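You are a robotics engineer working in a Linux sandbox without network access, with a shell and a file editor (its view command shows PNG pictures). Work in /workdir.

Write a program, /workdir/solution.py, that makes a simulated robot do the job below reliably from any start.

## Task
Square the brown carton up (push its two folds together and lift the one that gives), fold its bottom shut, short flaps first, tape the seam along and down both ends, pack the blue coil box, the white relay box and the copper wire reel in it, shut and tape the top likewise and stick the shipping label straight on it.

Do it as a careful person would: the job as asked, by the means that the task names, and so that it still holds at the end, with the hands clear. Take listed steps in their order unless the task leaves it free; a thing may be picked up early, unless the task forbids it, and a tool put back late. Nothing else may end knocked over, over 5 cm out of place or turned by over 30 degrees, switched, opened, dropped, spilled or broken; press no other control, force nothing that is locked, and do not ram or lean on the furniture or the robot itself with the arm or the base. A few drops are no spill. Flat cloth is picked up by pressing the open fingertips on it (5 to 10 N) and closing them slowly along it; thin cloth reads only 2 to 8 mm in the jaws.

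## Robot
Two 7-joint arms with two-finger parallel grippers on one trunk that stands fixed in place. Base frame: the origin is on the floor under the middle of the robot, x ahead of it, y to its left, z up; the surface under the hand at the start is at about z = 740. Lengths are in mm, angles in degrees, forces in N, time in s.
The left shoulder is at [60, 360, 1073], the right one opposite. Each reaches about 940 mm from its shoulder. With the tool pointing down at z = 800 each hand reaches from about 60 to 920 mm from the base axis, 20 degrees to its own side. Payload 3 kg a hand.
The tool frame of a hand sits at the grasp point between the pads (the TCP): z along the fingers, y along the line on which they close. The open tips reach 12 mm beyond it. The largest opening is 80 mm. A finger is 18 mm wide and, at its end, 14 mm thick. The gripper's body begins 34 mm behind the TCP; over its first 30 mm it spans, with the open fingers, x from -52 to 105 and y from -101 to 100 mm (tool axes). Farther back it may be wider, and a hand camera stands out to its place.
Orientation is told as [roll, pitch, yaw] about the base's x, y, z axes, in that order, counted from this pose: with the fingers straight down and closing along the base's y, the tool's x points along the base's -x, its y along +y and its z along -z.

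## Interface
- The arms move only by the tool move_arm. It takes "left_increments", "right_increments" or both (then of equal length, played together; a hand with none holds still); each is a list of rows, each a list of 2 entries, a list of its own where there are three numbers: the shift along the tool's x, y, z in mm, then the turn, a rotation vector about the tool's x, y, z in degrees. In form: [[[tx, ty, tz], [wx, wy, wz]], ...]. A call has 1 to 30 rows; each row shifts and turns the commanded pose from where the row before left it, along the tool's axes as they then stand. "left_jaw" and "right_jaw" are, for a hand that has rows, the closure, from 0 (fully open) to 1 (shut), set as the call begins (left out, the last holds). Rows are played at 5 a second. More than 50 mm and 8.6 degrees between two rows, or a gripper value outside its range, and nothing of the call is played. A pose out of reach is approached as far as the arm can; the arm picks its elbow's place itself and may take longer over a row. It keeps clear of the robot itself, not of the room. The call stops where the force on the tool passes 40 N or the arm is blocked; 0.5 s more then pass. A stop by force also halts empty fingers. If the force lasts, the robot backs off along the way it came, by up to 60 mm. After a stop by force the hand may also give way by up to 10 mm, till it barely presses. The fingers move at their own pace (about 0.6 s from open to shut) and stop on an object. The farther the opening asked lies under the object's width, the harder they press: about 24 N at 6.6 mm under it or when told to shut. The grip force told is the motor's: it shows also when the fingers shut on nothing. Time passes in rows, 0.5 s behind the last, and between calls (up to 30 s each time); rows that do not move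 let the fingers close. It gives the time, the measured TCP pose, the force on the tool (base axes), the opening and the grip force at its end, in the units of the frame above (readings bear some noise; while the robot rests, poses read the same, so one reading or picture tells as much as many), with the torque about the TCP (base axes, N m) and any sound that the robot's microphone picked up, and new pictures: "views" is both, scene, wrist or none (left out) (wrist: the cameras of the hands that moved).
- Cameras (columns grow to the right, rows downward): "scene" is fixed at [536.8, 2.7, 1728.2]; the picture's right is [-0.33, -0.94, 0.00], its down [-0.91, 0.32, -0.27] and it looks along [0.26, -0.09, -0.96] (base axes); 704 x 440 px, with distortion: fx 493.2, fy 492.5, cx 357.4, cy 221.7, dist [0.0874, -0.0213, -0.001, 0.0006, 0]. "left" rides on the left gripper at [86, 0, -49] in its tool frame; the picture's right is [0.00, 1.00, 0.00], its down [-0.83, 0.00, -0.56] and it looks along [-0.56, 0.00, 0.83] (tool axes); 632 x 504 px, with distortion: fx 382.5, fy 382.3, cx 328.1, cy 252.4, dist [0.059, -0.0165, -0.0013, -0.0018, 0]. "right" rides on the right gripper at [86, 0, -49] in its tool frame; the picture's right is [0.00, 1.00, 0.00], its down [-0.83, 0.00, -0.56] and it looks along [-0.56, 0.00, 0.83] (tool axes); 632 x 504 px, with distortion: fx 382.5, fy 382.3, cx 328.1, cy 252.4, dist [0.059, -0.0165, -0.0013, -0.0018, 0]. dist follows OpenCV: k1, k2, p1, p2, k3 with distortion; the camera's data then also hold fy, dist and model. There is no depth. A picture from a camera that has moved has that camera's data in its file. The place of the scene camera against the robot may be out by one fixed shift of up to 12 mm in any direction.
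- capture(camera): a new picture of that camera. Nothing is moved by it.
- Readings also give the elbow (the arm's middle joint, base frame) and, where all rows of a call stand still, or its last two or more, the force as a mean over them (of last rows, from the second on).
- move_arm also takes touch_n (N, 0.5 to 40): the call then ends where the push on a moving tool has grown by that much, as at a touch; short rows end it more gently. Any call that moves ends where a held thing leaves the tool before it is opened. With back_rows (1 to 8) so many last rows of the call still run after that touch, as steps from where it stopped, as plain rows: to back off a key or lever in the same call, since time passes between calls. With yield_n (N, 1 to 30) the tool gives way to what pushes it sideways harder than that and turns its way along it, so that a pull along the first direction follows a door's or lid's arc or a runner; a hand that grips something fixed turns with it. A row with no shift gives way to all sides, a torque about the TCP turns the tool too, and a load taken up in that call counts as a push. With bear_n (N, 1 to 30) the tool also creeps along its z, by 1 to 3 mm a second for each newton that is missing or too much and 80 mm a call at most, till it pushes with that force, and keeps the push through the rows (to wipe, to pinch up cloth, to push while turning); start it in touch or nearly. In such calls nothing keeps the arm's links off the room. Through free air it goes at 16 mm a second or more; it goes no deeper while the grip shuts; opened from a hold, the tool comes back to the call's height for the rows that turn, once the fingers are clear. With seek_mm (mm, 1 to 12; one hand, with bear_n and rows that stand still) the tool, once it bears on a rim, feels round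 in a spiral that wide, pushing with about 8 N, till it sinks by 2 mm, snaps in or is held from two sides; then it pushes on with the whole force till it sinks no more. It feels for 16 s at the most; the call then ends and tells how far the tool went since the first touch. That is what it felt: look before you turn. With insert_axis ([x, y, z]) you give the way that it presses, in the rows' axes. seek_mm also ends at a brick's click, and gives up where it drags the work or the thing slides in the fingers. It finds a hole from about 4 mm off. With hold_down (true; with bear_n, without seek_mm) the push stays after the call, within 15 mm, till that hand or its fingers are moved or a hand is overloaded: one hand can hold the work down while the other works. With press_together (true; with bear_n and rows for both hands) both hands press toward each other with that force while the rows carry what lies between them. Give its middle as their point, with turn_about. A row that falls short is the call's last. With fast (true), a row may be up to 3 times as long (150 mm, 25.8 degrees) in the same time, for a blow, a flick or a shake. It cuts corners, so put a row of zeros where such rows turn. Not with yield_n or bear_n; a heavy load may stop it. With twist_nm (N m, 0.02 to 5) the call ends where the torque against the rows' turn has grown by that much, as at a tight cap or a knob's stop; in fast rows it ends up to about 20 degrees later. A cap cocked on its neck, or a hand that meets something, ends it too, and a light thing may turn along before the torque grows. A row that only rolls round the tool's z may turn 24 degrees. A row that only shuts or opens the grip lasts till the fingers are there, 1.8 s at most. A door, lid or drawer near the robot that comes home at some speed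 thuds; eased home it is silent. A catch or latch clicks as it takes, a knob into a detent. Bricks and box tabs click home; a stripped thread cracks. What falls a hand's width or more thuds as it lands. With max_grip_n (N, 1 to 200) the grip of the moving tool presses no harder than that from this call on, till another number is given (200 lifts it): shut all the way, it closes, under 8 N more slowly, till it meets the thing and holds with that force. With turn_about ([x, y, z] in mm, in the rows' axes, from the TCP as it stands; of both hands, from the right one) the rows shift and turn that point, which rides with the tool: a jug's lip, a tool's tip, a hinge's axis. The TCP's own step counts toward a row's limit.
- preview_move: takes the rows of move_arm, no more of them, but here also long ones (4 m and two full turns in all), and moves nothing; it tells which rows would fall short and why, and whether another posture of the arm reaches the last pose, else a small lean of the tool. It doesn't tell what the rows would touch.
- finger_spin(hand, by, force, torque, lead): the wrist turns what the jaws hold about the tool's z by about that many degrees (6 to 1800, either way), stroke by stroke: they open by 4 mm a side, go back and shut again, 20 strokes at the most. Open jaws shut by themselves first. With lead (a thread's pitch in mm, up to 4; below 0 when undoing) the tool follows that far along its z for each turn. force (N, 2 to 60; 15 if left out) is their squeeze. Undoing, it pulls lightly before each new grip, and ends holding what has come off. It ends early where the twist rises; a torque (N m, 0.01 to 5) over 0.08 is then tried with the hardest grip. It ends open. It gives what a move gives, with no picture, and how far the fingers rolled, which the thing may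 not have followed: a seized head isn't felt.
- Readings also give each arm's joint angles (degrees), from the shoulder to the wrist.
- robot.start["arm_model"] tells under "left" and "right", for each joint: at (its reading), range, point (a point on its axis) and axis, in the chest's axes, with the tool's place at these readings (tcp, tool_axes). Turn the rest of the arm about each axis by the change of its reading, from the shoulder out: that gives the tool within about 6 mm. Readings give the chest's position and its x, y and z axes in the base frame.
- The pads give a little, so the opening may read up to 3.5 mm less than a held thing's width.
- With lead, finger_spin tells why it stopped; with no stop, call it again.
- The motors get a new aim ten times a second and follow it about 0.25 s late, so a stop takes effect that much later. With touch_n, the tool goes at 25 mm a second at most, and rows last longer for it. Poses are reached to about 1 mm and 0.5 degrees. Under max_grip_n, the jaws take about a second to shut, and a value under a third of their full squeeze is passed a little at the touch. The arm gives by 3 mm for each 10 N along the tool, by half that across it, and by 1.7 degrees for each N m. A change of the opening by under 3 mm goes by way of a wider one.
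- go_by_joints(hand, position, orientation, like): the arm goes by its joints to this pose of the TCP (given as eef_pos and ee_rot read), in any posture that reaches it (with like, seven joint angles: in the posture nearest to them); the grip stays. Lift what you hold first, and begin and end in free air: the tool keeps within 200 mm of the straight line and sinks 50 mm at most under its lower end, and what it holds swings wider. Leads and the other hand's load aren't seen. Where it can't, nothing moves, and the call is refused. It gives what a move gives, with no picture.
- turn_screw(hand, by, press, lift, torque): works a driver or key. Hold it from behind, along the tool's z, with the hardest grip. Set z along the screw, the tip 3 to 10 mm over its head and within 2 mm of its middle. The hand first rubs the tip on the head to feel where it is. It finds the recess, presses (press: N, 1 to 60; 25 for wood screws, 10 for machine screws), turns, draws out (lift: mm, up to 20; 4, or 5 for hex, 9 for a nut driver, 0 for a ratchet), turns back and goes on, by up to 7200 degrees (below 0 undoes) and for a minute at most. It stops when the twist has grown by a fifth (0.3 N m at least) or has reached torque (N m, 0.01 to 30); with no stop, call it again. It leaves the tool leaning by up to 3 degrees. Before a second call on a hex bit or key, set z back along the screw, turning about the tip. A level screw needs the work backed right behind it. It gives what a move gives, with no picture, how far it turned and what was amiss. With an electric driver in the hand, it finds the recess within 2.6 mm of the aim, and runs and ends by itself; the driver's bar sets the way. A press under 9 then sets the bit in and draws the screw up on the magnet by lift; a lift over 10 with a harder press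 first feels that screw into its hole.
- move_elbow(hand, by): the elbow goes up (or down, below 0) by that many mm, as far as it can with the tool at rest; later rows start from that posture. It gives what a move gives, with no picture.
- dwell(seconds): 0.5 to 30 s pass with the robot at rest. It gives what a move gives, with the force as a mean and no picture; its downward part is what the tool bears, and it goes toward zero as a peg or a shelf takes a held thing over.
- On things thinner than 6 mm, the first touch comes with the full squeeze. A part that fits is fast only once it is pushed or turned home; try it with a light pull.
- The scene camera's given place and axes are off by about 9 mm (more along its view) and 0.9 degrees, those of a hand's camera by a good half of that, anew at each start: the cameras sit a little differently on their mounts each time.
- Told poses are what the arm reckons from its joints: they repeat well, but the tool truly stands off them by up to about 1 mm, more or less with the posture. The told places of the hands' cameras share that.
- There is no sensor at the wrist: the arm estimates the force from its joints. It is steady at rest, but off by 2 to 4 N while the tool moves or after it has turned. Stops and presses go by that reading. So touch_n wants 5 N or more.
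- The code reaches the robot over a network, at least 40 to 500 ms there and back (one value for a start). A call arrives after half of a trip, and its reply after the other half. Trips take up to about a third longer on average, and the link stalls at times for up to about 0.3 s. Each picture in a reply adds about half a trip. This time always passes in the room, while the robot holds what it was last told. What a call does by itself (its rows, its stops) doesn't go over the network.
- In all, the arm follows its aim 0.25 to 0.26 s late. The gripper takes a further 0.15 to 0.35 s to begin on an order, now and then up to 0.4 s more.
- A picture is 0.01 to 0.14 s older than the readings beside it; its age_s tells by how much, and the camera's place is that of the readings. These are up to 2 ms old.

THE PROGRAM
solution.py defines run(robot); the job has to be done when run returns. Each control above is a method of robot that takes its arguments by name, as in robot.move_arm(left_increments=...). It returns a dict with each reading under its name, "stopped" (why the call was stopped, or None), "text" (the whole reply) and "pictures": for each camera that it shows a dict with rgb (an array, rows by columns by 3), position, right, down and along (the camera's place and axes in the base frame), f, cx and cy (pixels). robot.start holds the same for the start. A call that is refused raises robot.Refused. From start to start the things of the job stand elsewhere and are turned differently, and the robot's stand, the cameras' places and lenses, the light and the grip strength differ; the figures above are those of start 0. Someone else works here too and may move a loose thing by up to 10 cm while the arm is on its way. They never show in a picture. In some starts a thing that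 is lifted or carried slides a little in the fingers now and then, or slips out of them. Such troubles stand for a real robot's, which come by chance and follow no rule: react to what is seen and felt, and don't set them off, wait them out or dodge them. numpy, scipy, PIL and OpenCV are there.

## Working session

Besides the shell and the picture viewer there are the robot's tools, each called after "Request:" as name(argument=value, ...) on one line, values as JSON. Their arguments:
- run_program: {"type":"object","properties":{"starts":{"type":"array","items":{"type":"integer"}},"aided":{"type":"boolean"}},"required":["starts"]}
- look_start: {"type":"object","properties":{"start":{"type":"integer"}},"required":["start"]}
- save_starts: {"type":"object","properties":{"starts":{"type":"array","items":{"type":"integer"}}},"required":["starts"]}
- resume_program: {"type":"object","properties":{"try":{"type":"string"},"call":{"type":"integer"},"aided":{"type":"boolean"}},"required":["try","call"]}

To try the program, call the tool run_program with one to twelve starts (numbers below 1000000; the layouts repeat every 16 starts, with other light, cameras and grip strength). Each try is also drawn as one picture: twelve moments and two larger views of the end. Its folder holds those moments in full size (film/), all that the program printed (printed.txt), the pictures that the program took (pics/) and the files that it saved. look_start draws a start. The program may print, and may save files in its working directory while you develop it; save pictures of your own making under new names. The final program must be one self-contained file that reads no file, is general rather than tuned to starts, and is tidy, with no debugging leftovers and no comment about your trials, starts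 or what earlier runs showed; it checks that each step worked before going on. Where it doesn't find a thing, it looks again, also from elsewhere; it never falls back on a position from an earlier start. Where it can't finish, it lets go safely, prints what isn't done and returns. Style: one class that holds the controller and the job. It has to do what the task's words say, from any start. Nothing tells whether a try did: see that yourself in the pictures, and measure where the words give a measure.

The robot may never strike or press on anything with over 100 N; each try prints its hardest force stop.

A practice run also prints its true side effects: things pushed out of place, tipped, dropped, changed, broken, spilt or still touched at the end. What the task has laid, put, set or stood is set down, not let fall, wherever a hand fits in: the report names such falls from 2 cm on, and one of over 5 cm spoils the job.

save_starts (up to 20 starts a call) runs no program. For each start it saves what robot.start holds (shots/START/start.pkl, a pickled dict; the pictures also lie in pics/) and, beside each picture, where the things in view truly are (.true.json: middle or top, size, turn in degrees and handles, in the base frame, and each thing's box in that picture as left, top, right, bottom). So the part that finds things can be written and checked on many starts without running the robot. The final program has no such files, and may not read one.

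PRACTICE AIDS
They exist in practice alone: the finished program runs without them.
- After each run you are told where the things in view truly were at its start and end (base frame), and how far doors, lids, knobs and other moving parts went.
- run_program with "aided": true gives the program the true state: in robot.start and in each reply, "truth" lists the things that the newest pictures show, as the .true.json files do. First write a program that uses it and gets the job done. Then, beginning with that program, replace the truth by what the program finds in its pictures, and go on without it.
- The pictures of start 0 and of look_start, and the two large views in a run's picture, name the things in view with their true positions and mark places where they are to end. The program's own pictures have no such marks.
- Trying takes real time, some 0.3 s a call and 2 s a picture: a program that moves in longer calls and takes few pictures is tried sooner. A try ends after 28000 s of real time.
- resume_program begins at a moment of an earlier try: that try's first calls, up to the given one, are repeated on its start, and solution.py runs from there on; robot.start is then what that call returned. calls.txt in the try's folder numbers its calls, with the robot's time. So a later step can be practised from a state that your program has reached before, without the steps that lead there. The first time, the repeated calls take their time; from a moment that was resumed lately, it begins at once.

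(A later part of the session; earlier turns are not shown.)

```bash
cd /workdir; cat src/1_head* src/2_motion*
```

```text
"""Erect a carton, tape its bottom, pack three goods, tape its top and label it.

Lengths are in mm and angles in degrees, in the robot's base frame. A pose is a pair
(position, rotation matrix); a place on the table is an array (x, y, yaw). Round the
standing carton, s runs along the seam away from the robot and w across it to the left.
"""

from functools import lru_cache
from itertools import product
from types import SimpleNamespace

import cv2
import numpy as np
from scipy.spatial import ConvexHull
from scipy.spatial.transform import Rotation

X, Y, Z = np.eye(3)
HANDS = {"left": 1, "right": -1}
TOOL_DOWN = np.diag([-1.0, 1.0, -1.0])
TABLE = 740.4
HOVER = 115.0  # how far back from a grasp the hand stops to look

# Places that suit the arms' reach: for working on the carton, and for turning it between the hands.
WORK = np.array([680.0, -120.0, -30.0])
TURNING = (660.0, (-200.0, -130.0))

# Carton: half the inner length and width, card thickness, flap length, half wall heights.
LONG, SHORT, CARD, FLAP, LONG_WALL, SHORT_WALL = 110.0, 75.0, 3.5, 76.0, 50.5, 47.0
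FAR, LEFT, NEAR, RIGHT = 4, 5, 6, 7  # a carton's state: x, y, yaw, corner angle, these flaps
MIDDLE = {"bottom up": 866.5, "upright": 792.5, "on end": 853.9}

BLUE, WHITE, REEL = "blue coil box", "white relay box", "copper wire reel"
GUN, LABEL = "tape gun", "shipping label"


# ---------------------------------------------------------------- geometry

def vec(*values):
    return np.array(values, float)


def unit(v):
    return v / np.linalg.norm(v)


def sin(angle):
    return np.sin(np.radians(angle))


def cos(angle):
    return np.cos(np.radians(angle))


def wrap(angle, middle=0.0, period=360.0):
    """The angle equal to this one, modulo the period, that is nearest to the middle."""
    return (angle - middle + period / 2) % period - period / 2 + middle


def azimuth(v):
    return np.degrees(np.arctan2(v[1], v[0]))


def axes(yaw):
    """The level directions ahead and to the left at this yaw."""
    return vec(cos(yaw), sin(yaw), 0), vec(-sin(yaw), cos(yaw), 0)


def turn(axis, angle):
    return Rotation.from_rotvec(axis * np.radians(angle)).as_matrix()


def frame(z, x):
    """The tool rotation with the fingers along z and the camera on the side of x."""
    z = unit(z)
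    x = unit(x - z * (x @ z))
    return np.column_stack([x, np.cross(z, x), z])


def leaning(side, lean):
    """Fingers down, camera on this side, the hand leaning that way by so many degrees."""
    return frame(-Z * cos(lean) - side * sin(lean), side)


def at_tip(point, rotation, x=0.0, y=0.0):
    """The pose that puts this spot of the fingers' end on the point."""
    return point - rotation @ vec(x, y, 12), rotation


def shifted(pose, shift):
    return pose[0] + shift, pose[1]


def looking(eye, target):
    """The pose of a hand whose camera stands at the eye and looks at the target."""
    along = unit(target - eye)
    side = -unit(vec(along[0], along[1], 0))
    rotation = leaning(side, np.degrees(np.arccos(-along[2])) - 34)
    return eye - rotation @ vec(86, 0, -49), rotation


def on_table(place, height=0.0):
    return vec(place[0], place[1], TABLE + height)


def placed(points, place):
    return points @ np.array([*axes(place[2]), Z]) + on_table(place)


def block(x, y, z, spacing=np.inf):
    """Corners of a block with these ranges, or a lattice of points through it."""
    ranges = [np.linspace(r[0], r[-1], len(r) + int((r[-1] - r[0]) / spacing)) for r in (x, y, z)]
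    return np.array(list(product(*ranges)))


def level_grid(middle, half, cell):
    rows, columns = np.mgrid[-half[0]:half[0] + 1, -half[1]:half[1] + 1]
    return middle + cell * np.dstack([rows, columns, 0 * rows])


def plate(length, width, *heights):
    return block((-length / 2, length / 2), (-width / 2, width / 2), heights)


def disc(radius, *heights, x=0.0, y=0.0):
    return np.array([(x + radius * cos(a), y + radius * sin(a), height)
                     for height in heights for a in range(0, 360, 15)])


def prism(points):
    """An obstacle: the upright prism round these points, up to the highest of them."""
    return ConvexHull(points[:, :2]).equations, points[:, 2].max()


def distances(points, obstacles):
    least = np.full(points.shape[:-1], np.inf)
    for sides, top in obstacles:
        beside = (points[..., :2] @ sides[:, :2].T + sides[:, 2]).max(axis=-1)
        least = np.minimum(least, np.maximum(beside, points[..., 2] - top))
    return least


def clearance(points, obstacles):
    return distances(points, obstacles).min()


@lru_cache(maxsize=64)
def hand_parts(opening, spacing=np.inf):
    """Blocks of the gripper in its tool frame: four of the fingers, body, plug, camera, wrist."""
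    gap = opening / 2
    finger = [block((-9, 9), (gap, gap + 14), (-9, 12), spacing),
              block((-11, 11), (gap, gap + 24), (-34, -9), spacing)]
    return [*finger, *(part * vec(1, -1, 1) for part in finger),
            block((-31, 31), (-101, 101), (-100, -34), spacing),
            block((-52, -31), (-11, 11), (-100, -45), spacing),
            block((70, 105), (-22, 22), (-70, -34), spacing),
            block((-45, 45), (-45, 45), (-240, -100), 2 * spacing)]


def hand_points(poses, opening):
    points = np.vstack(hand_parts(opening, 18))
    return np.vstack([position + points @ rotation.T for position, rotation in poses])


def hand_room(hand, poses, opening, obstacles):
    """How far a hand keeps from the obstacles at these poses; negative if it can't get there."""
    if not all(spare_reach(hand, pose) > 10 and -202 < wrist_roll(hand, pose) < 111 for pose in poses):
        return -1.0
    points = hand_points(poses, opening)
    points = points[points[:, 2] < max(top for _, top in obstacles) + 25]
    return min(clearance(points, obstacles), points[:, 2].min() - TABLE + 5)


def shoulder(hand):
    return vec(60, 360 * HANDS[hand], 1073)


def spare_reach(hand, pose):
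    """How much farther the wrist could stretch at this pose."""
    fingers = pose[1][:, 2]
    arm = pose[0] - 210 * fingers - shoulder(hand)
    along = arm @ fingers
    return 719 - np.hypot(along, np.linalg.norm(arm - along * fingers) - 88)


def within_reach(hand, pose):
    """This pose in free air, drawn in toward the shoulder as far as need be."""
    while spare_reach(hand, pose) < 10:
        pose = shifted(pose, 4 * unit((shoulder(hand) - pose[0]) * vec(1, 1, 0)))
    return pose


def wrist_roll(hand, pose):
    """About the angle of the last joint, which turns from -209 to 119; the arms mirror each other."""
    return wrap(HANDS[hand] * (azimuth(pose[1][:, 1]) - 90 - azimuth(pose[0] - shoulder(hand))), -45)


def solve(residuals, start, prior, spread, noise):
    """Robust Gauss-Newton steps on residuals in pixels, with a Gaussian prior."""
    x = start.copy()
    for _ in range(3):
        r = residuals(x)
        slope = np.column_stack([(residuals(x + step) - r) / 0.01 for step in 0.01 * np.eye(len(x))])
        weighted = slope.T / (1 + (r / noise) ** 2) / 4
        x -= np.linalg.solve(weighted @ slope + np.diag(spread ** -2.0),
                             weighted @ r + (x - prior) / spread ** 2)
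    return x


def ramp(value, low, high):
    return np.clip((value - low) / (high - low), 0, 1)


# ---------------------------------------------------------------- poses at the carton

def at_left_fold(site, lean, out, up):
    """The left fingers as a stop at the left fold of the lying carton."""
    w = axes(site[2])[1]
    return at_tip(on_table(site, up) + w * (LONG + out), leaning(w, lean), x=-9)


def at_right_fold(site, angle, press, up=0.0):
    """The right fingers pushing at the right fold, as it rises about the lower wall's edge."""
    w = axes(site[2])[1]
    out = LONG + 2 * SHORT * cos(angle) + CARD * sin(angle) - press
    return at_tip(on_table(site, 2 * SHORT * sin(angle) - 5 + up) - w * out, leaning(w, 0), x=9)


def astride_fold(site, angle, press, aside=0.0):
    """The right jaws, 50 mm open, astride the risen fold and pressing it toward its hinge."""
    u, w = axes(site[2])
    lean = np.interp(angle, [90, 150], [15, 0])
    drop = 50 * sin(lean)
    if angle < 90 - lean:
        aside += drop * sin(lean) / cos(lean) - CARD * sin(angle)
    else:
        aside += ((drop - CARD) * cos(angle) - CARD) / sin(angle)
    fold = on_table(site, 6.6 - drop) - w * LONG + (Z * sin(angle) - w * cos(angle)) * (2 * SHORT - press)
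    return at_tip(fold + w * aside, frame(w * sin(lean) - Z * cos(lean), -u), y=-25)


def turning_place(site):
    """Where the carton is turned between the hands: as near as may be to where it was opened."""
    return vec(TURNING[0], np.clip(site[1], *TURNING[1]), 0)


def squeezing(point, yaw, half, pitch):
    """Both hands' fingertips on two opposite walls, this far to either side of the point."""
    s, w = axes(yaw)
    down = s * sin(pitch) - Z * cos(pitch)
    return [at_tip(point + side * w * half, frame(down * cos(42) - side * w * sin(42), side * w), x=-9)
            for side in HANDS.values()]


def tumbling(tumble, start, end, progress, lift, press):
    """Both hands' poses part of the way through a turn of the carton between them."""
    place, angle = start + (end - start) * progress, tumble.angle * progress
    s, w = axes(place[2])
    middle = on_table(place, tumble.heights[0] * cos(angle) + tumble.heights[1] * abs(sin(angle)) + lift)
    point = middle + turn(w, angle) @ (s * tumble.grip[0] + Z * tumble.grip[1])
    return squeezing(point, place[2], tumble.half - press, tumble.pitch - angle)


# Turns of the carton between both hands: the angle, the heights of its middle before and after,
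# half its width, the grip's place (ahead, up) from its middle, and the hands' pitch at first.
STAND_UP = SimpleNamespace(angle=90, heights=(78.5, 126.1), half=113.5, grip=(-15, 36.5), pitch=50)
SWIVEL = SimpleNamespace(angle=0, heights=(126.1, 0), half=78.5, grip=(-20, 15), pitch=25)
ONTO_END = SimpleNamespace(angle=-90, heights=(126.1, 113.5), half=78.5, grip=(0, 16), pitch=-40)
ONTO_BOTTOM = SimpleNamespace(angle=-90, heights=(113.5, 52.1), half=78.5, grip=(16, 50), pitch=-52)


def outside_flap(hinge, out, angle, radius, lean, gap=0.0):
    """Fingers on the outer face of a flap; while it hangs outward, their side rides its edge."""
    along, face = Z * cos(angle) - out * sin(angle), out * cos(angle) + Z * sin(angle)
    rotation = leaning(out, lean)
    if angle < -lean:
        edge = hinge + along * FLAP + face * CARD
        return at_tip(edge + rotation[:, 2] * (FLAP - radius) + out * (gap + 2), rotation, x=-9)
    return at_tip(hinge + along * radius + face * (CARD + gap), rotation,
                  x=9 if face @ rotation[:, 0] < 0 else -9)


def inside_flap(hinge, out, angle, radius, lean, gap=0.0):
    """Fingertips on the inner face of a flap."""
    along, face = Z * cos(angle) - out * sin(angle), out * cos(angle) + Z * sin(angle)
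    return at_tip(hinge + along * radius - face * gap, leaning(out, lean), x=9)


def rolling(top, yaw, along, height, slope, pitch, press):
    """The right hand's pose that presses the gun's roller on a point of the seam's line.

    The surface there faces `slope` degrees from up toward +s; the gun points `pitch` degrees
    down. `press` is about the force, by which the arm and the gun in the jaws give way.
    """
    s, w = axes(yaw)
    normal = s * sin(slope) + Z * cos(slope)
    ahead, back = s * cos(pitch) - Z * sin(pitch), s * sin(pitch) + Z * cos(pitch)
    roller = top + s * along + Z * height + 12 * normal - press * (0.4 * normal + back * (back @ normal))
    return roller - 178 * ahead + 36 * back, frame(w, -ahead)


# ---------------------------------------------------------------- models

def carton_plates(state, stance):
    """The corners of the carton's four walls and eight flaps, for a state and a stance.

    Lying, its place is that of the wall on the table; else that of its middle.
    """
    across = SHORT * vec(cos(state[3]), sin(state[3]), 0)
    corners = np.array([LONG * X - across, LONG * X + across, across - LONG * X, -LONG * X - across])
    along = np.roll(corners, -1, axis=0) - corners
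    along /= np.linalg.norm(along, axis=1, keepdims=True)
    out = np.cross(along, Z)
    ends = np.stack([corners, np.roll(corners, -1, axis=0)], axis=1)
    rim = np.outer([SHORT_WALL, LONG_WALL] * 2, Z)

    def slabs(ends, span, thickness):
        steps = np.stack([0 * span, span, thickness, span + thickness], axis=1)
        return (ends[:, :, None] + steps[:, None]).reshape(4, 8, 3)

    plates = [slabs(ends - rim[:, None], 2 * rim, CARD * out)]
    lower = np.full(4, 0.0 if stance in ("lying", "bottom up") else 90.0)
    for up, angles in ((1, state[4:8, None]), (-1, lower[:, None])):
        face = out * cos(angles) + up * Z * sin(angles)
        hinge = (ends + (up * rim + CARD / 2 * (out - face))[:, None]
                 + 3 * np.stack([along, -along], axis=1))
        plates.append(slabs(hinge, FLAP * (up * Z * cos(angles) - out * sin(angles)), CARD * face))
    plates = np.concatenate(plates)
    if stance == "lying":
        return placed((plates + across) @ np.array([-Y, Z, -X]) + CARD * Z, state)
    if stance == "on end":
        plates = plates @ np.array([-Z, Y, X])
    return placed(plates + (MIDDLE[stance] - TABLE) * Z, state)


# How each thing looks: `zones` are areas of one tone each, painted in order inside a margin
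# of the tone `round`; the outline of `parts` is an edge in `feature`; `solids` are obstacles.
# For the goods, `pack` is the hand's lean, the grip's shift from the middle and its depth,
# then the fingers' place (s, w, height) in the carton and their lean along the seam.
THINGS = {
    BLUE: SimpleNamespace(
        size=(95, 52, 36), period=180, round="not blue", feature="not blue",
        zones=[("blue", plate(95, 52, 36)), ("light", plate(80, 38, 36))],
        parts=[plate(80, 38, 36)], solids=[plate(95, 52, 0, 36)],
        pack=(20, 30, 12, (60, 50, 45.6), 27)),
    WHITE: SimpleNamespace(
        size=(70, 45, 34), period=180, round="table", feature="bright",
        zones=[("white", plate(70, 45, 34)), ("print", plate(48, 26, 34))],
        parts=[plate(70, 45, 34)], solids=[plate(70, 45, 0, 34)],
        pack=(20, 15, 12, (-6, 50, 34.6), 0)),
    REEL: SimpleNamespace(
        size=(50, 50, 40), period=1, round="not dark", feature="dark",
        zones=[("dark", disc(25, 40))],
        parts=[disc(25, 40)], solids=[disc(25, 0, 40)],
        pack=(-33, 0, 16, (-6, -35, 31.6), 0)),
    GUN: SimpleNamespace(  # its place is that of the grip on its handle
        period=360, round="not red", feature="red",
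        zones=[("card", disc(52, 52, x=74, y=24)), ("red", disc(35, 53, x=74, y=24)),
               ("red", block((-110, 8), (-10, 10), (43,)))],
        parts=[disc(35.5, 53, x=74, y=24), block((-116, 14), (-10, 10), (15, 42))],
        solids=[disc(54, 0, 58, x=74, y=24), block((-116, 30), (-11, 40), (0, 44)),
                block((110, 192), (-50, 10), (0, 58))]),
    LABEL: SimpleNamespace(  # its yaw points from its free end into the feeder
        period=360, round="any", feature="bright",
        zones=[("dark", block((-14, 92), (-58, 58), (74.6,))), ("light", plate(100, 64, 74.6))],
        parts=[plate(100, 64, 74.6)],
        solids=[block((-26, 96), (-61, 61), (0, 75)), plate(100, 64, 0, 75)]),
}
GOODS = (BLUE, WHITE, REEL)

# Edge features: weights on (warmth, redness, brightness), their range, the least step.
FEATURES = {
    "card": ((1, 0, 0), 0.05, 0.45, 0.15),
    "not blue": ((1, 0, 0), -0.8, -0.05, 0.2),
    "red": ((0, 1, 0), 0.4, 0.9, 0.15),
    "bright": ((0, 0, 1), -1.0, 1.5, 0.06),
    "dark": ((-1, 0, -1), -0.5, 1.4, 0.2),
}


class CartonPacker:
    """The controller of both arms, the vision and the job.

    A step that goes wrong raises RuntimeError; it is then tried again from what is seen.
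    """

    def __init__(self, robot):
        self.robot = robot
        self.readings = robot.start
        self.aim = {hand: self.pose(hand) for hand in HANDS}
        self.heard = ""
        self.pictures = {}
        self.grey = {}
        self.mounts = {camera: np.zeros(6) for camera in ("scene", *HANDS)}
        self.places = {}
        self.clutter = []
        self.table = None
        self.carton = None
        self.stance = "lying"
        self.site = None
        self.held = {}

    # ------------------------------------------------------------ motion

    def pose(self, hand):
        angles = Rotation.from_euler("xyz", self.readings[hand + "_ee_rot"], degrees=True)
        return vec(*self.readings[hand + "_eef_pos"]), angles.as_matrix() @ TOOL_DOWN

    def force(self, hand):
        return vec(*self.readings.get(hand + "_mean force", self.readings[hand + "_wrist_force"]))

    def opening(self, hand):
        return self.readings[hand + "_gripper_width"]

    def call(self, control, **arguments):
        """Work one control; keep its readings, sounds and pictures."""
        try:
            reply = getattr(self.robot, control)(**arguments)
        except self.robot.Refused as refusal:
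            raise RuntimeError(f"{control} was refused: {refusal}") from refusal
        if control != "capture":
            self.readings = reply
            self.pictures = {}
        self.heard += str(reply.get("heard") or "")
        for camera, shot in (reply.get("pictures") or {}).items():
            self.pictures[camera] = self.develop(camera, shot)
        return reply

    def move(self, left=None, right=None, step=40, degrees=8, rest=0, jaws=None, views=None,
             touch=None):
        """Lead the hands through poses in step with each other; True if a touch ended it."""
        paths = {hand: [path] if isinstance(path, tuple) else list(path)
                 for hand, path in (("left", left), ("right", right)) if path is not None}
        length = max(map(len, paths.values()))
        paths = {hand: [self.aim[hand], *path, *path[-1:] * (length - len(path))]
                 for hand, path in paths.items()}
        rows = {hand: [] for hand in paths}
        for leg in range(length):
            shifts = {hand: path[leg + 1][0] - path[leg][0] for hand, path in paths.items()}
            turns = {hand: Rotation.from_matrix(path[leg][1].T @ path[leg + 1][1]).as_rotvec(True)
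                     for hand, path in paths.items()}
            count = int(np.ceil(max(max(np.linalg.norm(shifts[hand]) / step,
                                        np.linalg.norm(turns[hand]) / degrees) for hand in paths)
                                - 1e-6))
            for hand, k in product(paths, range(count)):
                turned = Rotation.from_rotvec(turns[hand] * k / count, degrees=True).as_matrix()
                shift = (paths[hand][leg][1] @ turned).T @ shifts[hand] / count
                rows[hand].append([shift.tolist(), (turns[hand] / count).tolist()])
        total = max(1, max(map(len, rows.values())) + rest)
        options = {hand + "_jaw": 1 - opening / 80 for hand, opening in (jaws or {}).items()}
        if touch:
            options["touch_n"] = touch
        self.heard = ""
        for first in range(0, total, 30):
            if views and first + 30 >= total:
                options["views"] = views
            for hand in rows:
                padded = rows[hand] + [[[0, 0, 0], [0, 0, 0]]] * (total - len(rows[hand]))
                options[hand + "_increments"] = padded[first:first + 30]
            reply = self.call("move_arm", **options)
            trouble = reply["stopped"] or next((k for k in reply if "out of reach" in k), None)
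            if trouble:
                self.aim.update({hand: self.pose(hand) for hand in paths})
                if touch and "as was asked" in trouble:
                    return True
                raise RuntimeError(trouble)
        self.aim.update({hand: path[-1] for hand, path in paths.items()})
        return False

    def travel(self, left=None, right=None, **options):
        """Move through free air, turning each wrist the way it can, and take up any drift."""
        paths = {}
        for hand, path in (("left", left), ("right", right)):
            if path is None:
                continue
            paths[hand] = [path] if isinstance(path, tuple) else list(path)
            paths[hand][:-1] = [within_reach(hand, pose) for pose in paths[hand][:-1]]
            start, end = self.aim[hand], paths[hand][0]
            rolls = wrist_roll(hand, start), wrist_roll(hand, end)
            if abs(rolls[1] - rolls[0]) > 120:
                middle = (start[0] + end[0]) / 2
                heading = azimuth(middle - shoulder(hand)) + HANDS[hand] * np.mean(rolls)
                paths[hand].insert(0, (middle, leaning(-axes(heading)[0], 0)))
        self.move(**paths, rest=1, **options)
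        for hand in paths:
            if hand not in self.held and np.linalg.norm(self.pose(hand)[0] - self.aim[hand][0]) > 2.5:
                self.aim[hand] = self.pose(hand)

    def grip(self, hand, opening):
        """Set the jaws, wait for them, and return the opening that they reach."""
        self.move(**{hand: self.aim[hand]}, rest=4, jaws={hand: opening})
        return self.opening(hand)

    def rise(self, *hands, height=960):
        """Lift the hands straight up, and inward only as far as their reach asks."""
        self.move(**{hand: within_reach(hand, shifted(self.aim[hand], max(0, height - self.aim[hand][0][2]) * Z))
                     for hand in hands})

    def park(self, *hands):
        """Take the hands out of the scene camera's view of the table."""
        self.travel(**{hand: (vec(370, 540 * HANDS[hand], 1030), TOOL_DOWN) for hand in hands},
                    views="scene")

    def lookout(self, hand):
        """The pose from which a hand's camera sees the whole carton from its own side."""
        return looking(vec(575, -120 + 290 * HANDS[hand], 1130), on_table(WORK, 100))

    def unwind(self, hand):
        """Bring the arm, in free air, to a plain posture with its elbow up."""
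        position, rotation = self.aim[hand]
        angles = Rotation.from_matrix(rotation @ TOOL_DOWN).as_euler("xyz", degrees=True)
        like = [-HANDS[hand] * azimuth(position - shoulder(hand)), 10, 0, 110, 0, 60,
                wrist_roll(hand, self.aim[hand])]
        self.call("go_by_joints", hand=hand, position=position.tolist(),
                  orientation=angles.tolist(), like=[float(angle) for angle in like])
        self.aim[hand] = self.pose(hand)
```

```bash
cd /workdir; cat src/3_vision*
```

```text
    # ------------------------------------------------------------ pictures

    def develop(self, camera, shot):
        """An undistorted picture as warmth, redness and brightness against the table's grey."""
        lens = np.array([[shot["f"], 0, shot["cx"]], [0, shot.get("fy", shot["f"]), shot["cy"]],
                         [0, 0, 1]])
        height, width = np.shape(shot["rgb"])[:2]
        maps = cv2.initUndistortRectifyMap(lens, vec(*shot.get("dist", [0] * 5)), None, lens,
                                           (width, height), cv2.CV_32FC1)
        rgb = cv2.remap(np.float32(shot["rgb"]), *maps, cv2.INTER_LINEAR)
        red, green, blue = cv2.split(np.log(cv2.GaussianBlur(rgb, (0, 0), 0.6) + 10))
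        seen = np.uint8((maps[0] > 2) & (maps[0] < width - 3) & (maps[1] > 2) & (maps[1] < height - 3))
        picture = SimpleNamespace(
            camera=camera, lens=lens, seen=seen, eye=vec(*shot["position"]),
            axes=np.array([shot["right"], shot["down"], shot["along"]], float),
            colours=cv2.merge([red - blue, red - green, green]))
        self.hide_robot(picture)
        if camera not in self.grey:
            bench = block((600, 900), (-450, 300), (TABLE,), 10)
            colours, visible = self.sample(picture, bench[None])
            colours = colours[visible & (abs(colours[..., 0] + 0.05) < 0.25)]
            self.grey[camera] = np.median(colours[colours[:, 2] > np.percentile(colours[:, 2], 25)], axis=0)
        picture.colours -= self.grey[camera]
        return picture

    def hide_robot(self, picture):
        """Mark what the robot's own hands and arms cover as unseen."""
        ball = np.array([unit(vec(*v)) for v in product((-1, 0, 1), repeat=3) if any(v)])
        for hand in HANDS:
            position, rotation = self.pose(hand)
            parts = [position + part @ rotation.T for part in hand_parts(self.opening(hand))]
            if hand == picture.camera:
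                parts = parts[:4]
            else:
                joints = [position - 120 * rotation[:, 2], position - 220 * rotation[:, 2],
                          vec(*self.readings[hand + "_elbow"])]
                parts += [np.vstack([a + radius * ball, b + radius * ball])
                          for a, b, radius in zip(joints, joints[1:], (60, 105))]
            for part in parts:
                pixels, depth = self.project(picture, part)
                if (depth > 15).sum() > 2:
                    hull = cv2.convexHull(np.int32(pixels[depth > 15]))
                    cv2.fillConvexPoly(picture.seen, hull, 0)
                    cv2.polylines(picture.seen, [hull], True, 0, 30 if hand == picture.camera else 10)

    def camera_pose(self, picture, mount=None):
        """The camera's place and axes, with the error of its mount taken out."""
        mount = self.mounts[picture.camera] if mount is None else mount
        return (picture.eye + mount[:3] @ picture.axes,
                cv2.Rodrigues(np.radians(mount[3:]))[0] @ picture.axes)

    def project(self, picture, points, mount=None):
        eye, view = self.camera_pose(picture, mount)
        rays = (points - eye) @ (picture.lens @ view).T
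        return rays[..., :2] / np.maximum(rays[..., 2:], 1), rays[..., 2]

    def sample(self, picture, points, blur=0.0):
        """The colours at a grid of points, and whether each of them is in sight."""
        pixels = np.float32(self.project(picture, points)[0])
        colours = cv2.GaussianBlur(picture.colours, (0, 0), blur) if blur > 0.6 else picture.colours
        return (cv2.remap(colours, pixels, None, cv2.INTER_LINEAR),
                cv2.remap(picture.seen, pixels, None, cv2.INTER_NEAREST) > 0)

    def top_view(self, picture, middle, half, cell):
        """The picture on a level grid round a point: its tones, and which cells are seen."""
        scale = picture.lens[0, 0] / np.linalg.norm(middle - picture.eye)
        colours, seen = self.sample(picture, level_grid(middle, half, cell), 0.45 * cell * scale)
        warmth, redness, brightness = cv2.split(colours)
        plain = ramp(abs(warmth), 0.4, 0.2)
        brightness -= np.clip(np.percentile(np.append(brightness[seen & (plain > 0.9)], 0), 62), -0.6, 0.3)

        def kernel(size):
            return cv2.getStructuringElement(cv2.MORPH_ELLIPSE, (int(size / cell) | 1,) * 2)

        blank = cv2.morphologyEx(brightness, cv2.MORPH_CLOSE, kernel(16))
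        raised = blank - cv2.morphologyEx(blank, cv2.MORPH_OPEN, kernel(56))
        dark = plain * ramp(brightness, -0.3, -0.55)
        light = plain * ramp(blank, -0.45, -0.2)
        tones = {"card": ramp(warmth, 0.15, 0.4), "red": ramp(redness, 0.55, 0.8),
                 "blue": ramp(warmth, -0.2, -0.5), "dark": dark, "light": light,
                 "white": light * ramp(raised, 0.02, 0.12), "any": np.ones_like(dark),
                 "table": plain * ramp(blank, -0.7, -0.45) * ramp(raised, 0.2, 0.06),
                 "print": plain * ramp(cv2.blur(blank - brightness, (5, 5)), 0.03, 0.12)}
        tones.update({"not " + name: 1 - tone for name, tone in tones.items()})
        return tones, np.float32(seen)

    def search(self, zones, margin, middle, span, yaws, pictures, cell, taken=()):
        """The place near the middle where a painted shape best fits the pictures, and its score.

        `zones(place)` gives the shape as a list of (tone, convex parts). It can't stand
        within the obstacles that are `taken`.
        """
        corners = np.vstack([part for _, parts in zones(vec(*middle, 0)) for part in parts])
        level = vec(*middle, np.median(corners[:, 2]))
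        radius = int((np.linalg.norm(corners - level, axis=1).max() * 1.15 + 14) / cell)
        shifts = np.int32(np.broadcast_to(span, 2) / cell)
        views = [self.top_view(picture, level, shifts + radius, cell) for picture in pictures]
        free = distances(level_grid(vec(*middle, TABLE), shifts, cell), taken) > 12
        best = (-1.0, None)
        for yaw in yaws:
            shape = zones(vec(*middle, yaw))
            names = [margin] + [tone for tone, _ in shape]
            match, sight = np.zeros((2, len(names), *(2 * shifts + 1)), np.float32)
            for picture, (tones, seen) in zip(pictures, views):
                eye = self.camera_pose(picture)[0]
                canvas = np.zeros((2 * radius + 1,) * 2, np.uint8)
                for index, (_, parts) in enumerate(shape, 2):
                    for part in parts:
                        flat = eye + (part - eye) * (eye[2] - level[2]) / (eye[2] - part[:, 2:])
                        hull = np.int32(((flat - level)[:, 1::-1] / cell + radius) * 16)
                        cv2.fillConvexPoly(canvas, cv2.convexHull(hull), index, shift=4)
                distance = cv2.distanceTransform(np.uint8(canvas == 0), cv2.DIST_L2, 3)
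                canvas[(distance > 0) & (distance * cell < 14)] = 1
                for index, name in enumerate(names):
                    zone = np.float32(canvas == index + 1)
                    zone /= max(zone.sum(), 1)
                    match[index] += cv2.matchTemplate(tones[name] * seen, zone, cv2.TM_CCORR)
                    sight[index] += cv2.matchTemplate(seen, zone, cv2.TM_CCORR)
            score = np.prod((match + 0.01) / (sight + 0.03), axis=0) * (sight.min(axis=0) > 0.45) * free
            peak = np.unravel_index(score.argmax(), score.shape)
            if score[peak] > best[0]:
                best = (float(score[peak]), vec(*(middle + (peak - shifts) * cell), yaw))
        return best

    def edges(self, picture, parts, feature, leeway):
        """Where the picture shows the outline of these convex parts, within a leeway in mm.

        Returns the number of outline points in sight and, for those found, how they mix
        two of the parts' corners, their pixels and their normals.
        """
        corners = np.vstack(list(parts))
        pixels, depth = self.project(picture, corners)
        if depth.min() < 15:
            return 0, None
        outline, pairs, first = np.zeros_like(picture.seen), [], 0
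        for part in parts:
            own = np.float32(pixels[first:first + len(part)])
            hull = cv2.convexHull(own, returnPoints=False)[:, 0]
            cv2.fillConvexPoly(outline, np.int32(own[hull] * 16), 1, shift=4)
            pairs += zip(hull + first, np.roll(hull, -1) + first)
            first += len(part)
        pairs = np.array(pairs)
        sides = pixels[pairs[:, 1]] - pixels[pairs[:, 0]]
        lengths = np.linalg.norm(sides, axis=1)
        counts = np.clip(lengths / 6 + 0.8, 0, 80).astype(int)
        if not counts.any():
            return 0, None
        share = np.concatenate([(np.arange(n) + 0.5) / n for n in counts if n])[:, None]
        pairs, along = np.repeat(pairs, counts, 0), np.repeat(sides / (lengths[:, None] + 1e-9), counts, 0)
        normals = along[:, ::-1] * (1, -1)
        spots, depth = self.project(picture, corners[pairs[:, 0]] * (1 - share) + corners[pairs[:, 1]] * share)
        width = max(2.0, leeway * picture.lens[0, 0] / np.median(depth))
        offsets = np.arange(-int(width) - 3, int(width) + 3.1, 0.5)
        lines = np.float32(spots[:, None] + normals[:, None] * offsets[:, None])
        beyond = cv2.remap(outline, lines, None, cv2.INTER_NEAREST)[:, (offsets > 2) & (offsets < 6)]
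        usable = cv2.remap(picture.seen, lines, None, cv2.INTER_NEAREST).all(axis=1) & ~beyond.any(axis=1)
        weights, low, high, least = FEATURES[feature]
        profile = sum(cv2.remap(picture.colours, np.float32(lines + k * along[:, None]), None,
                                cv2.INTER_LINEAR) for k in (-1.5, 0, 1.5)) @ vec(*weights) / 3
        profile = cv2.GaussianBlur(np.clip(profile, low, high), (7, 1), 1.5)
        fall, offsets = profile[:, :-6] - profile[:, 6:], offsets[3:-3]
        peak = (fall * np.exp(-0.5 * (offsets / width) ** 2))[:, 3:-3].argmax(axis=1) + 3
        window = peak[:, None] + np.arange(-3, 4)
        near = np.take_along_axis(fall, window, axis=1)
        found = usable & (near[:, 3] > least)
        near = np.maximum(near - near[:, 3:4] / 2, 0) + 1e-9
        spots = spots + normals * ((near * offsets[window]).sum(axis=1) / near.sum(axis=1))[:, None]
        return usable.sum(), (pairs[found], share[found], spots[found], normals[found])

    def misfit(self, picture, parts, found, mount=None):
        """How many pixels the parts' outline lies off the edges found."""
        pairs, share, spots, normals = found
        corners = np.vstack(list(parts))
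        points = corners[pairs[:, 0]] * (1 - share) + corners[pairs[:, 1]] * share
        return ((self.project(picture, points, mount)[0] - spots) * normals).sum(axis=1)

    def refine(self, model, feature, guess, spread, pictures, leeways=(6, 3)):
        """Fit a model's outline to the pictures.

        Returns its parameters, the share of its outline that fits, and the edges found.
        """
        state, share, finds = guess, 0.0, []
        for leeway in leeways:
            looks = [(picture, *self.edges(picture, model(state), feature, leeway)) for picture in pictures]
            finds = [(picture, found) for picture, _, found in looks if found and len(found[0])]
            if not finds:
                return guess, 0.0, []

            def residuals(state):
                parts = model(state)
                return np.concatenate([self.misfit(picture, parts, found) for picture, found in finds])

            state = solve(residuals, state, guess, spread, 0.5 + leeway / 5)
            share = (abs(residuals(state)) < 2.5).sum() / (sum(count for _, count, _ in looks) + 5)
        return state, share, finds

    # ------------------------------------------------------------ finding things

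    def spot(self, name, pictures, near=None, span=125):
        """A thing's place and the edges that show it, near a place or anywhere; else None."""
        thing = THINGS[name]

        def zones(place):
            return [(tone, [placed(area, place)]) for tone, area in thing.zones]

        def model(place):
            return [placed(part, place) for part in thing.parts]

        yaws = np.arange(0, thing.period, 10)
        if near is None:
            score, place = self.search(zones, thing.round, vec(760, -120), (220, 660), yaws, pictures, 3.0,
                                       self.solids(*(other for other in self.places if other != name)))
        else:
            score, place = self.search(zones, thing.round, near[:2], span, yaws + near[2], pictures, 3.0)
        if score < 0.1:
            return None
        yaws = place[2] + (np.arange(-8, 9, 2) if thing.period > 1 else np.zeros(1))
        score, place = self.search(zones, thing.round, place[:2], 12, yaws, pictures, 1.5)
        spread = vec(10, 10, 6 if thing.period > 1 else 0.01)
        place, share, finds = self.refine(model, thing.feature, place, spread, pictures, (4, 2))
        if score < 0.2 or share < 0.4:
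            return None
        place[2] = wrap(place[2], 0, thing.period)
        return SimpleNamespace(place=place, model=model, finds=finds, score=score, share=share)

    def spot_carton(self, pictures, guess, span=125, swing=20):
        """The carton's state near a guess, in its present stance, and the edges that show it."""
        stance = self.stance

        def model(state):
            return carton_plates(state, stance)

        def zones(place):
            return [("card", model(vec(*place, *guess[3:])))]

        yaws = guess[2] + np.arange(-swing, swing + 1, 5)
        score, place = self.search(zones, "not card", guess[:2], span, yaws, pictures, 5.0)
        state = vec(*place, *guess[3:])
        if stance == "lying":
            state = self.scan(state, [3], range(2, 136, 7), pictures)
            spread = vec(15, 15, 5, 8, 0.1, 0.1, 0.1, 0.1)
        else:
            state = self.scan(state, (FAR, LEFT, NEAR, RIGHT), range(-75, 91, 15), pictures)
            spread = vec(15, 15, 5, 3, 10, 10, 10, 10)
        state, share, finds = self.refine(model, "card", state, spread, pictures, (14, 7, 4))
        return SimpleNamespace(place=state, model=model, finds=finds, score=score, share=share)

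    def scan(self, state, indices, angles, pictures):
        """Set each of these angles of the carton so that it best covers the card in sight."""
        cards = [cv2.resize((ramp(picture.colours[..., 0], 0.15, 0.4) - 0.5) * picture.seen, None,
                            fx=1 / 3, fy=1 / 3, interpolation=cv2.INTER_AREA) for picture in pictures]

        def cover(index, angle):
            trial = state.copy()
            trial[index] = angle
            plates, total = carton_plates(trial, self.stance), 0.0
            for picture, card in zip(pictures, cards):
                pixels, depth = self.project(picture, plates)
                if depth.min() > 15:
                    outline = np.zeros(card.shape, np.uint8)
                    for plate_pixels in np.int32((pixels - 1) / 3 * 16):
                        cv2.fillConvexPoly(outline, cv2.convexHull(plate_pixels), 1, shift=4)
                    total += card[outline > 0].sum() * (3 * depth.mean() / picture.lens[0, 0]) ** 2
            return total - 8 * abs(angle - state[index])

        state = state.copy()
        for index in indices:
            state[index] = max([state[index], *angles], key=lambda angle: cover(index, angle))
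        return state

    def find_carton(self):
        """Update the carton's state from the newest pictures, or from better ones if need be."""
        guess = self.carton.copy()
        for span, swing in ((125, 15), (250, 45)):
            sight = self.spot_carton(list(self.pictures.values()), guess, span, swing)
            if sight.share > 0.55:
                self.carton = sight.place
                return self.carton
            for camera in ("scene", *HANDS):
                if camera not in self.pictures:
                    self.call("capture", camera=camera)
        raise RuntimeError(f"the carton isn't seen {self.stance}")

    def view_carton(self, jaws=None):
        """Look at the carton from both sides and from above, with both hands off it."""
        self.travel(self.lookout("left"), self.lookout("right"), jaws=jaws, views="both")
        return self.find_carton()

    def find(self, name):
        """Find a thing anywhere on the table: from above, then from several sides."""
        hands = [hand for hand in HANDS if hand not in self.held and self.aim[hand][0][2] > 950]
        if "scene" not in self.pictures or any(abs(self.aim[hand][0][1]) < 500 for hand in hands):
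            self.park(*hands)
        sight = self.spot(name, [self.pictures["scene"]])
        for hand, y, heading in (("left", 200, 0), ("right", -480, 0), ("right", -200, 0),
                                 ("left", 320, -60), ("right", -560, 50)):
            if sight is None and hand in hands:
                self.travel(**{hand: (vec(560, y, 1060), leaning(-axes(heading)[0], 0))}, views="wrist")
                sight = self.spot(name, [self.pictures[hand]])
                self.park(hand)
        if sight is None:
            raise RuntimeError(f"the {name} isn't seen")
        self.places[name] = sight.place

    def survey(self):
        """Find everything, and calibrate all cameras on what they see in common."""
        self.park(*HANDS)
        scene = self.pictures["scene"]
        flat = vec(720, -150, 0, 2, 0, 0, 0, 0)
        self.carton = self.spot_carton([scene], flat, 300, 45).place
        if self.spot_carton([scene], self.carton, 30, 5).share < 0.5:
            raise RuntimeError("the flat carton isn't seen")
        self.carton[3] = flat[3]
        for name in (LABEL, GUN, *GOODS):
            self.find(name)
        pictures = [scene]
        middle = np.clip(self.carton[1] - 75, -330, -130)
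        for left, right in (((560, middle + 340, 0), (560, middle, 0)),
                            ((660, middle + 330, -75), (690, middle - 190, 75)),
                            ((560, middle + 480, -30), (620, middle + 100, -40))):
            self.travel(*[(vec(x, y, 1000), leaning(-axes(heading)[0], 0))
                          for x, y, heading in (left, right)], views="wrist")
            pictures += self.pictures.values()
        self.calibrate(pictures)
        self.map_table(pictures)

    def calibrate(self, pictures):
        """Solve for the errors of the camera mounts together with the places of all things."""
        for span in (45, 9):
            names, sights = ["carton", *THINGS], []
            for picture, (index, name) in product(pictures, enumerate(names)):
                sight = (self.spot(name, [picture], self.places[name], span) if index
                         else self.spot_carton([picture], self.carton, span, 0))
                if sight and sight.finds and sight.share > 0.5:
                    start = self.places[name] if index else self.carton
                    period = THINGS[name].period if index else 360
                    flip = wrap(start[2], sight.place[2], period) - start[2]
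                    sights.append((picture, index, sight, vec(*start[:2], start[2] + flip, *start[3:])))
            cameras = list(self.mounts)

            def residuals(x):
                mounts, shifts = dict(zip(cameras, x[:18].reshape(3, 6))), x[18:].reshape(-1, 3)
                return np.concatenate([
                    self.misfit(picture, sight.model(start + np.pad(shifts[index], (0, len(start) - 3))),
                                sight.finds[0][1], mounts[picture.camera])
                    for picture, index, sight, start in sights])

            spread = np.concatenate([[8, 8, 10, .6, .6, .6], [3, 3, 4, .35, .35, .35] * 2,
                                     *[[50, 50, 1e-3 if name == REEL else 10] for name in names]])
            x = np.concatenate([*self.mounts.values(), np.zeros(3 * len(names))])
            for noise in (20, 3, 0.8):
                x = solve(residuals, x, 0 * x, spread, noise)
            self.mounts = dict(zip(cameras, x[:18].reshape(3, 6)))
            self.carton[:3] += x[18:21]
            for name, shift in zip(THINGS, x[21:].reshape(-1, 3)):
                self.places[name] = self.places[name] + shift

    def map_table(self, pictures):
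        """Find the table's near and left edges, and what stands on it besides the job's things."""
        grid = level_grid(vec(740, -100, TABLE), (70, 190), 4.0)
        samples = [self.sample(picture, grid) for picture in pictures]
        brightness = np.array([np.where(seen, colours[..., 2], np.nan) for colours, seen in samples])

        def edge(strips):
            step = ramp(strips[..., 2:] - strips[..., :-2], 0.05, 0.2)
            return (np.nansum(step, axis=(0, 1)) / (np.isfinite(step).sum(axis=(0, 1)) + 40)).argmax() + 1

        near = edge(brightness[:, :55, 80:290].transpose(0, 2, 1))
        left = -1 - edge(brightness[:, near:, :260:-1])
        self.table = grid[near, 0, :2], grid[-1, left, :2]
        scene, (colours, seen) = pictures[0], samples[0]
        known = np.zeros_like(scene.seen)
        for part in (*carton_plates(self.carton, "lying"),
                     *(placed(solid, self.places[name]) for name in THINGS for solid in THINGS[name].solids)):
            cv2.fillConvexPoly(known, cv2.convexHull(np.int32(self.project(scene, part)[0])), 1)
        known = cv2.remap(known, np.float32(self.project(scene, grid)[0]), None, cv2.INTER_NEAREST)
        odd = (seen & (cv2.dilate(known, np.ones((7, 7))) == 0)
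               & ((abs(colours[..., 0]) > 0.35) | (colours[..., 2] < -0.75)))
        count, regions = cv2.connectedComponents(
            cv2.morphologyEx(np.uint8(odd[near + 2:, :left - 1]), cv2.MORPH_OPEN, np.ones((3, 3))))
        self.clutter = [prism(grid[near + 2:, :left - 1][regions == k] + 35 * Z) for k in range(1, count)]
```

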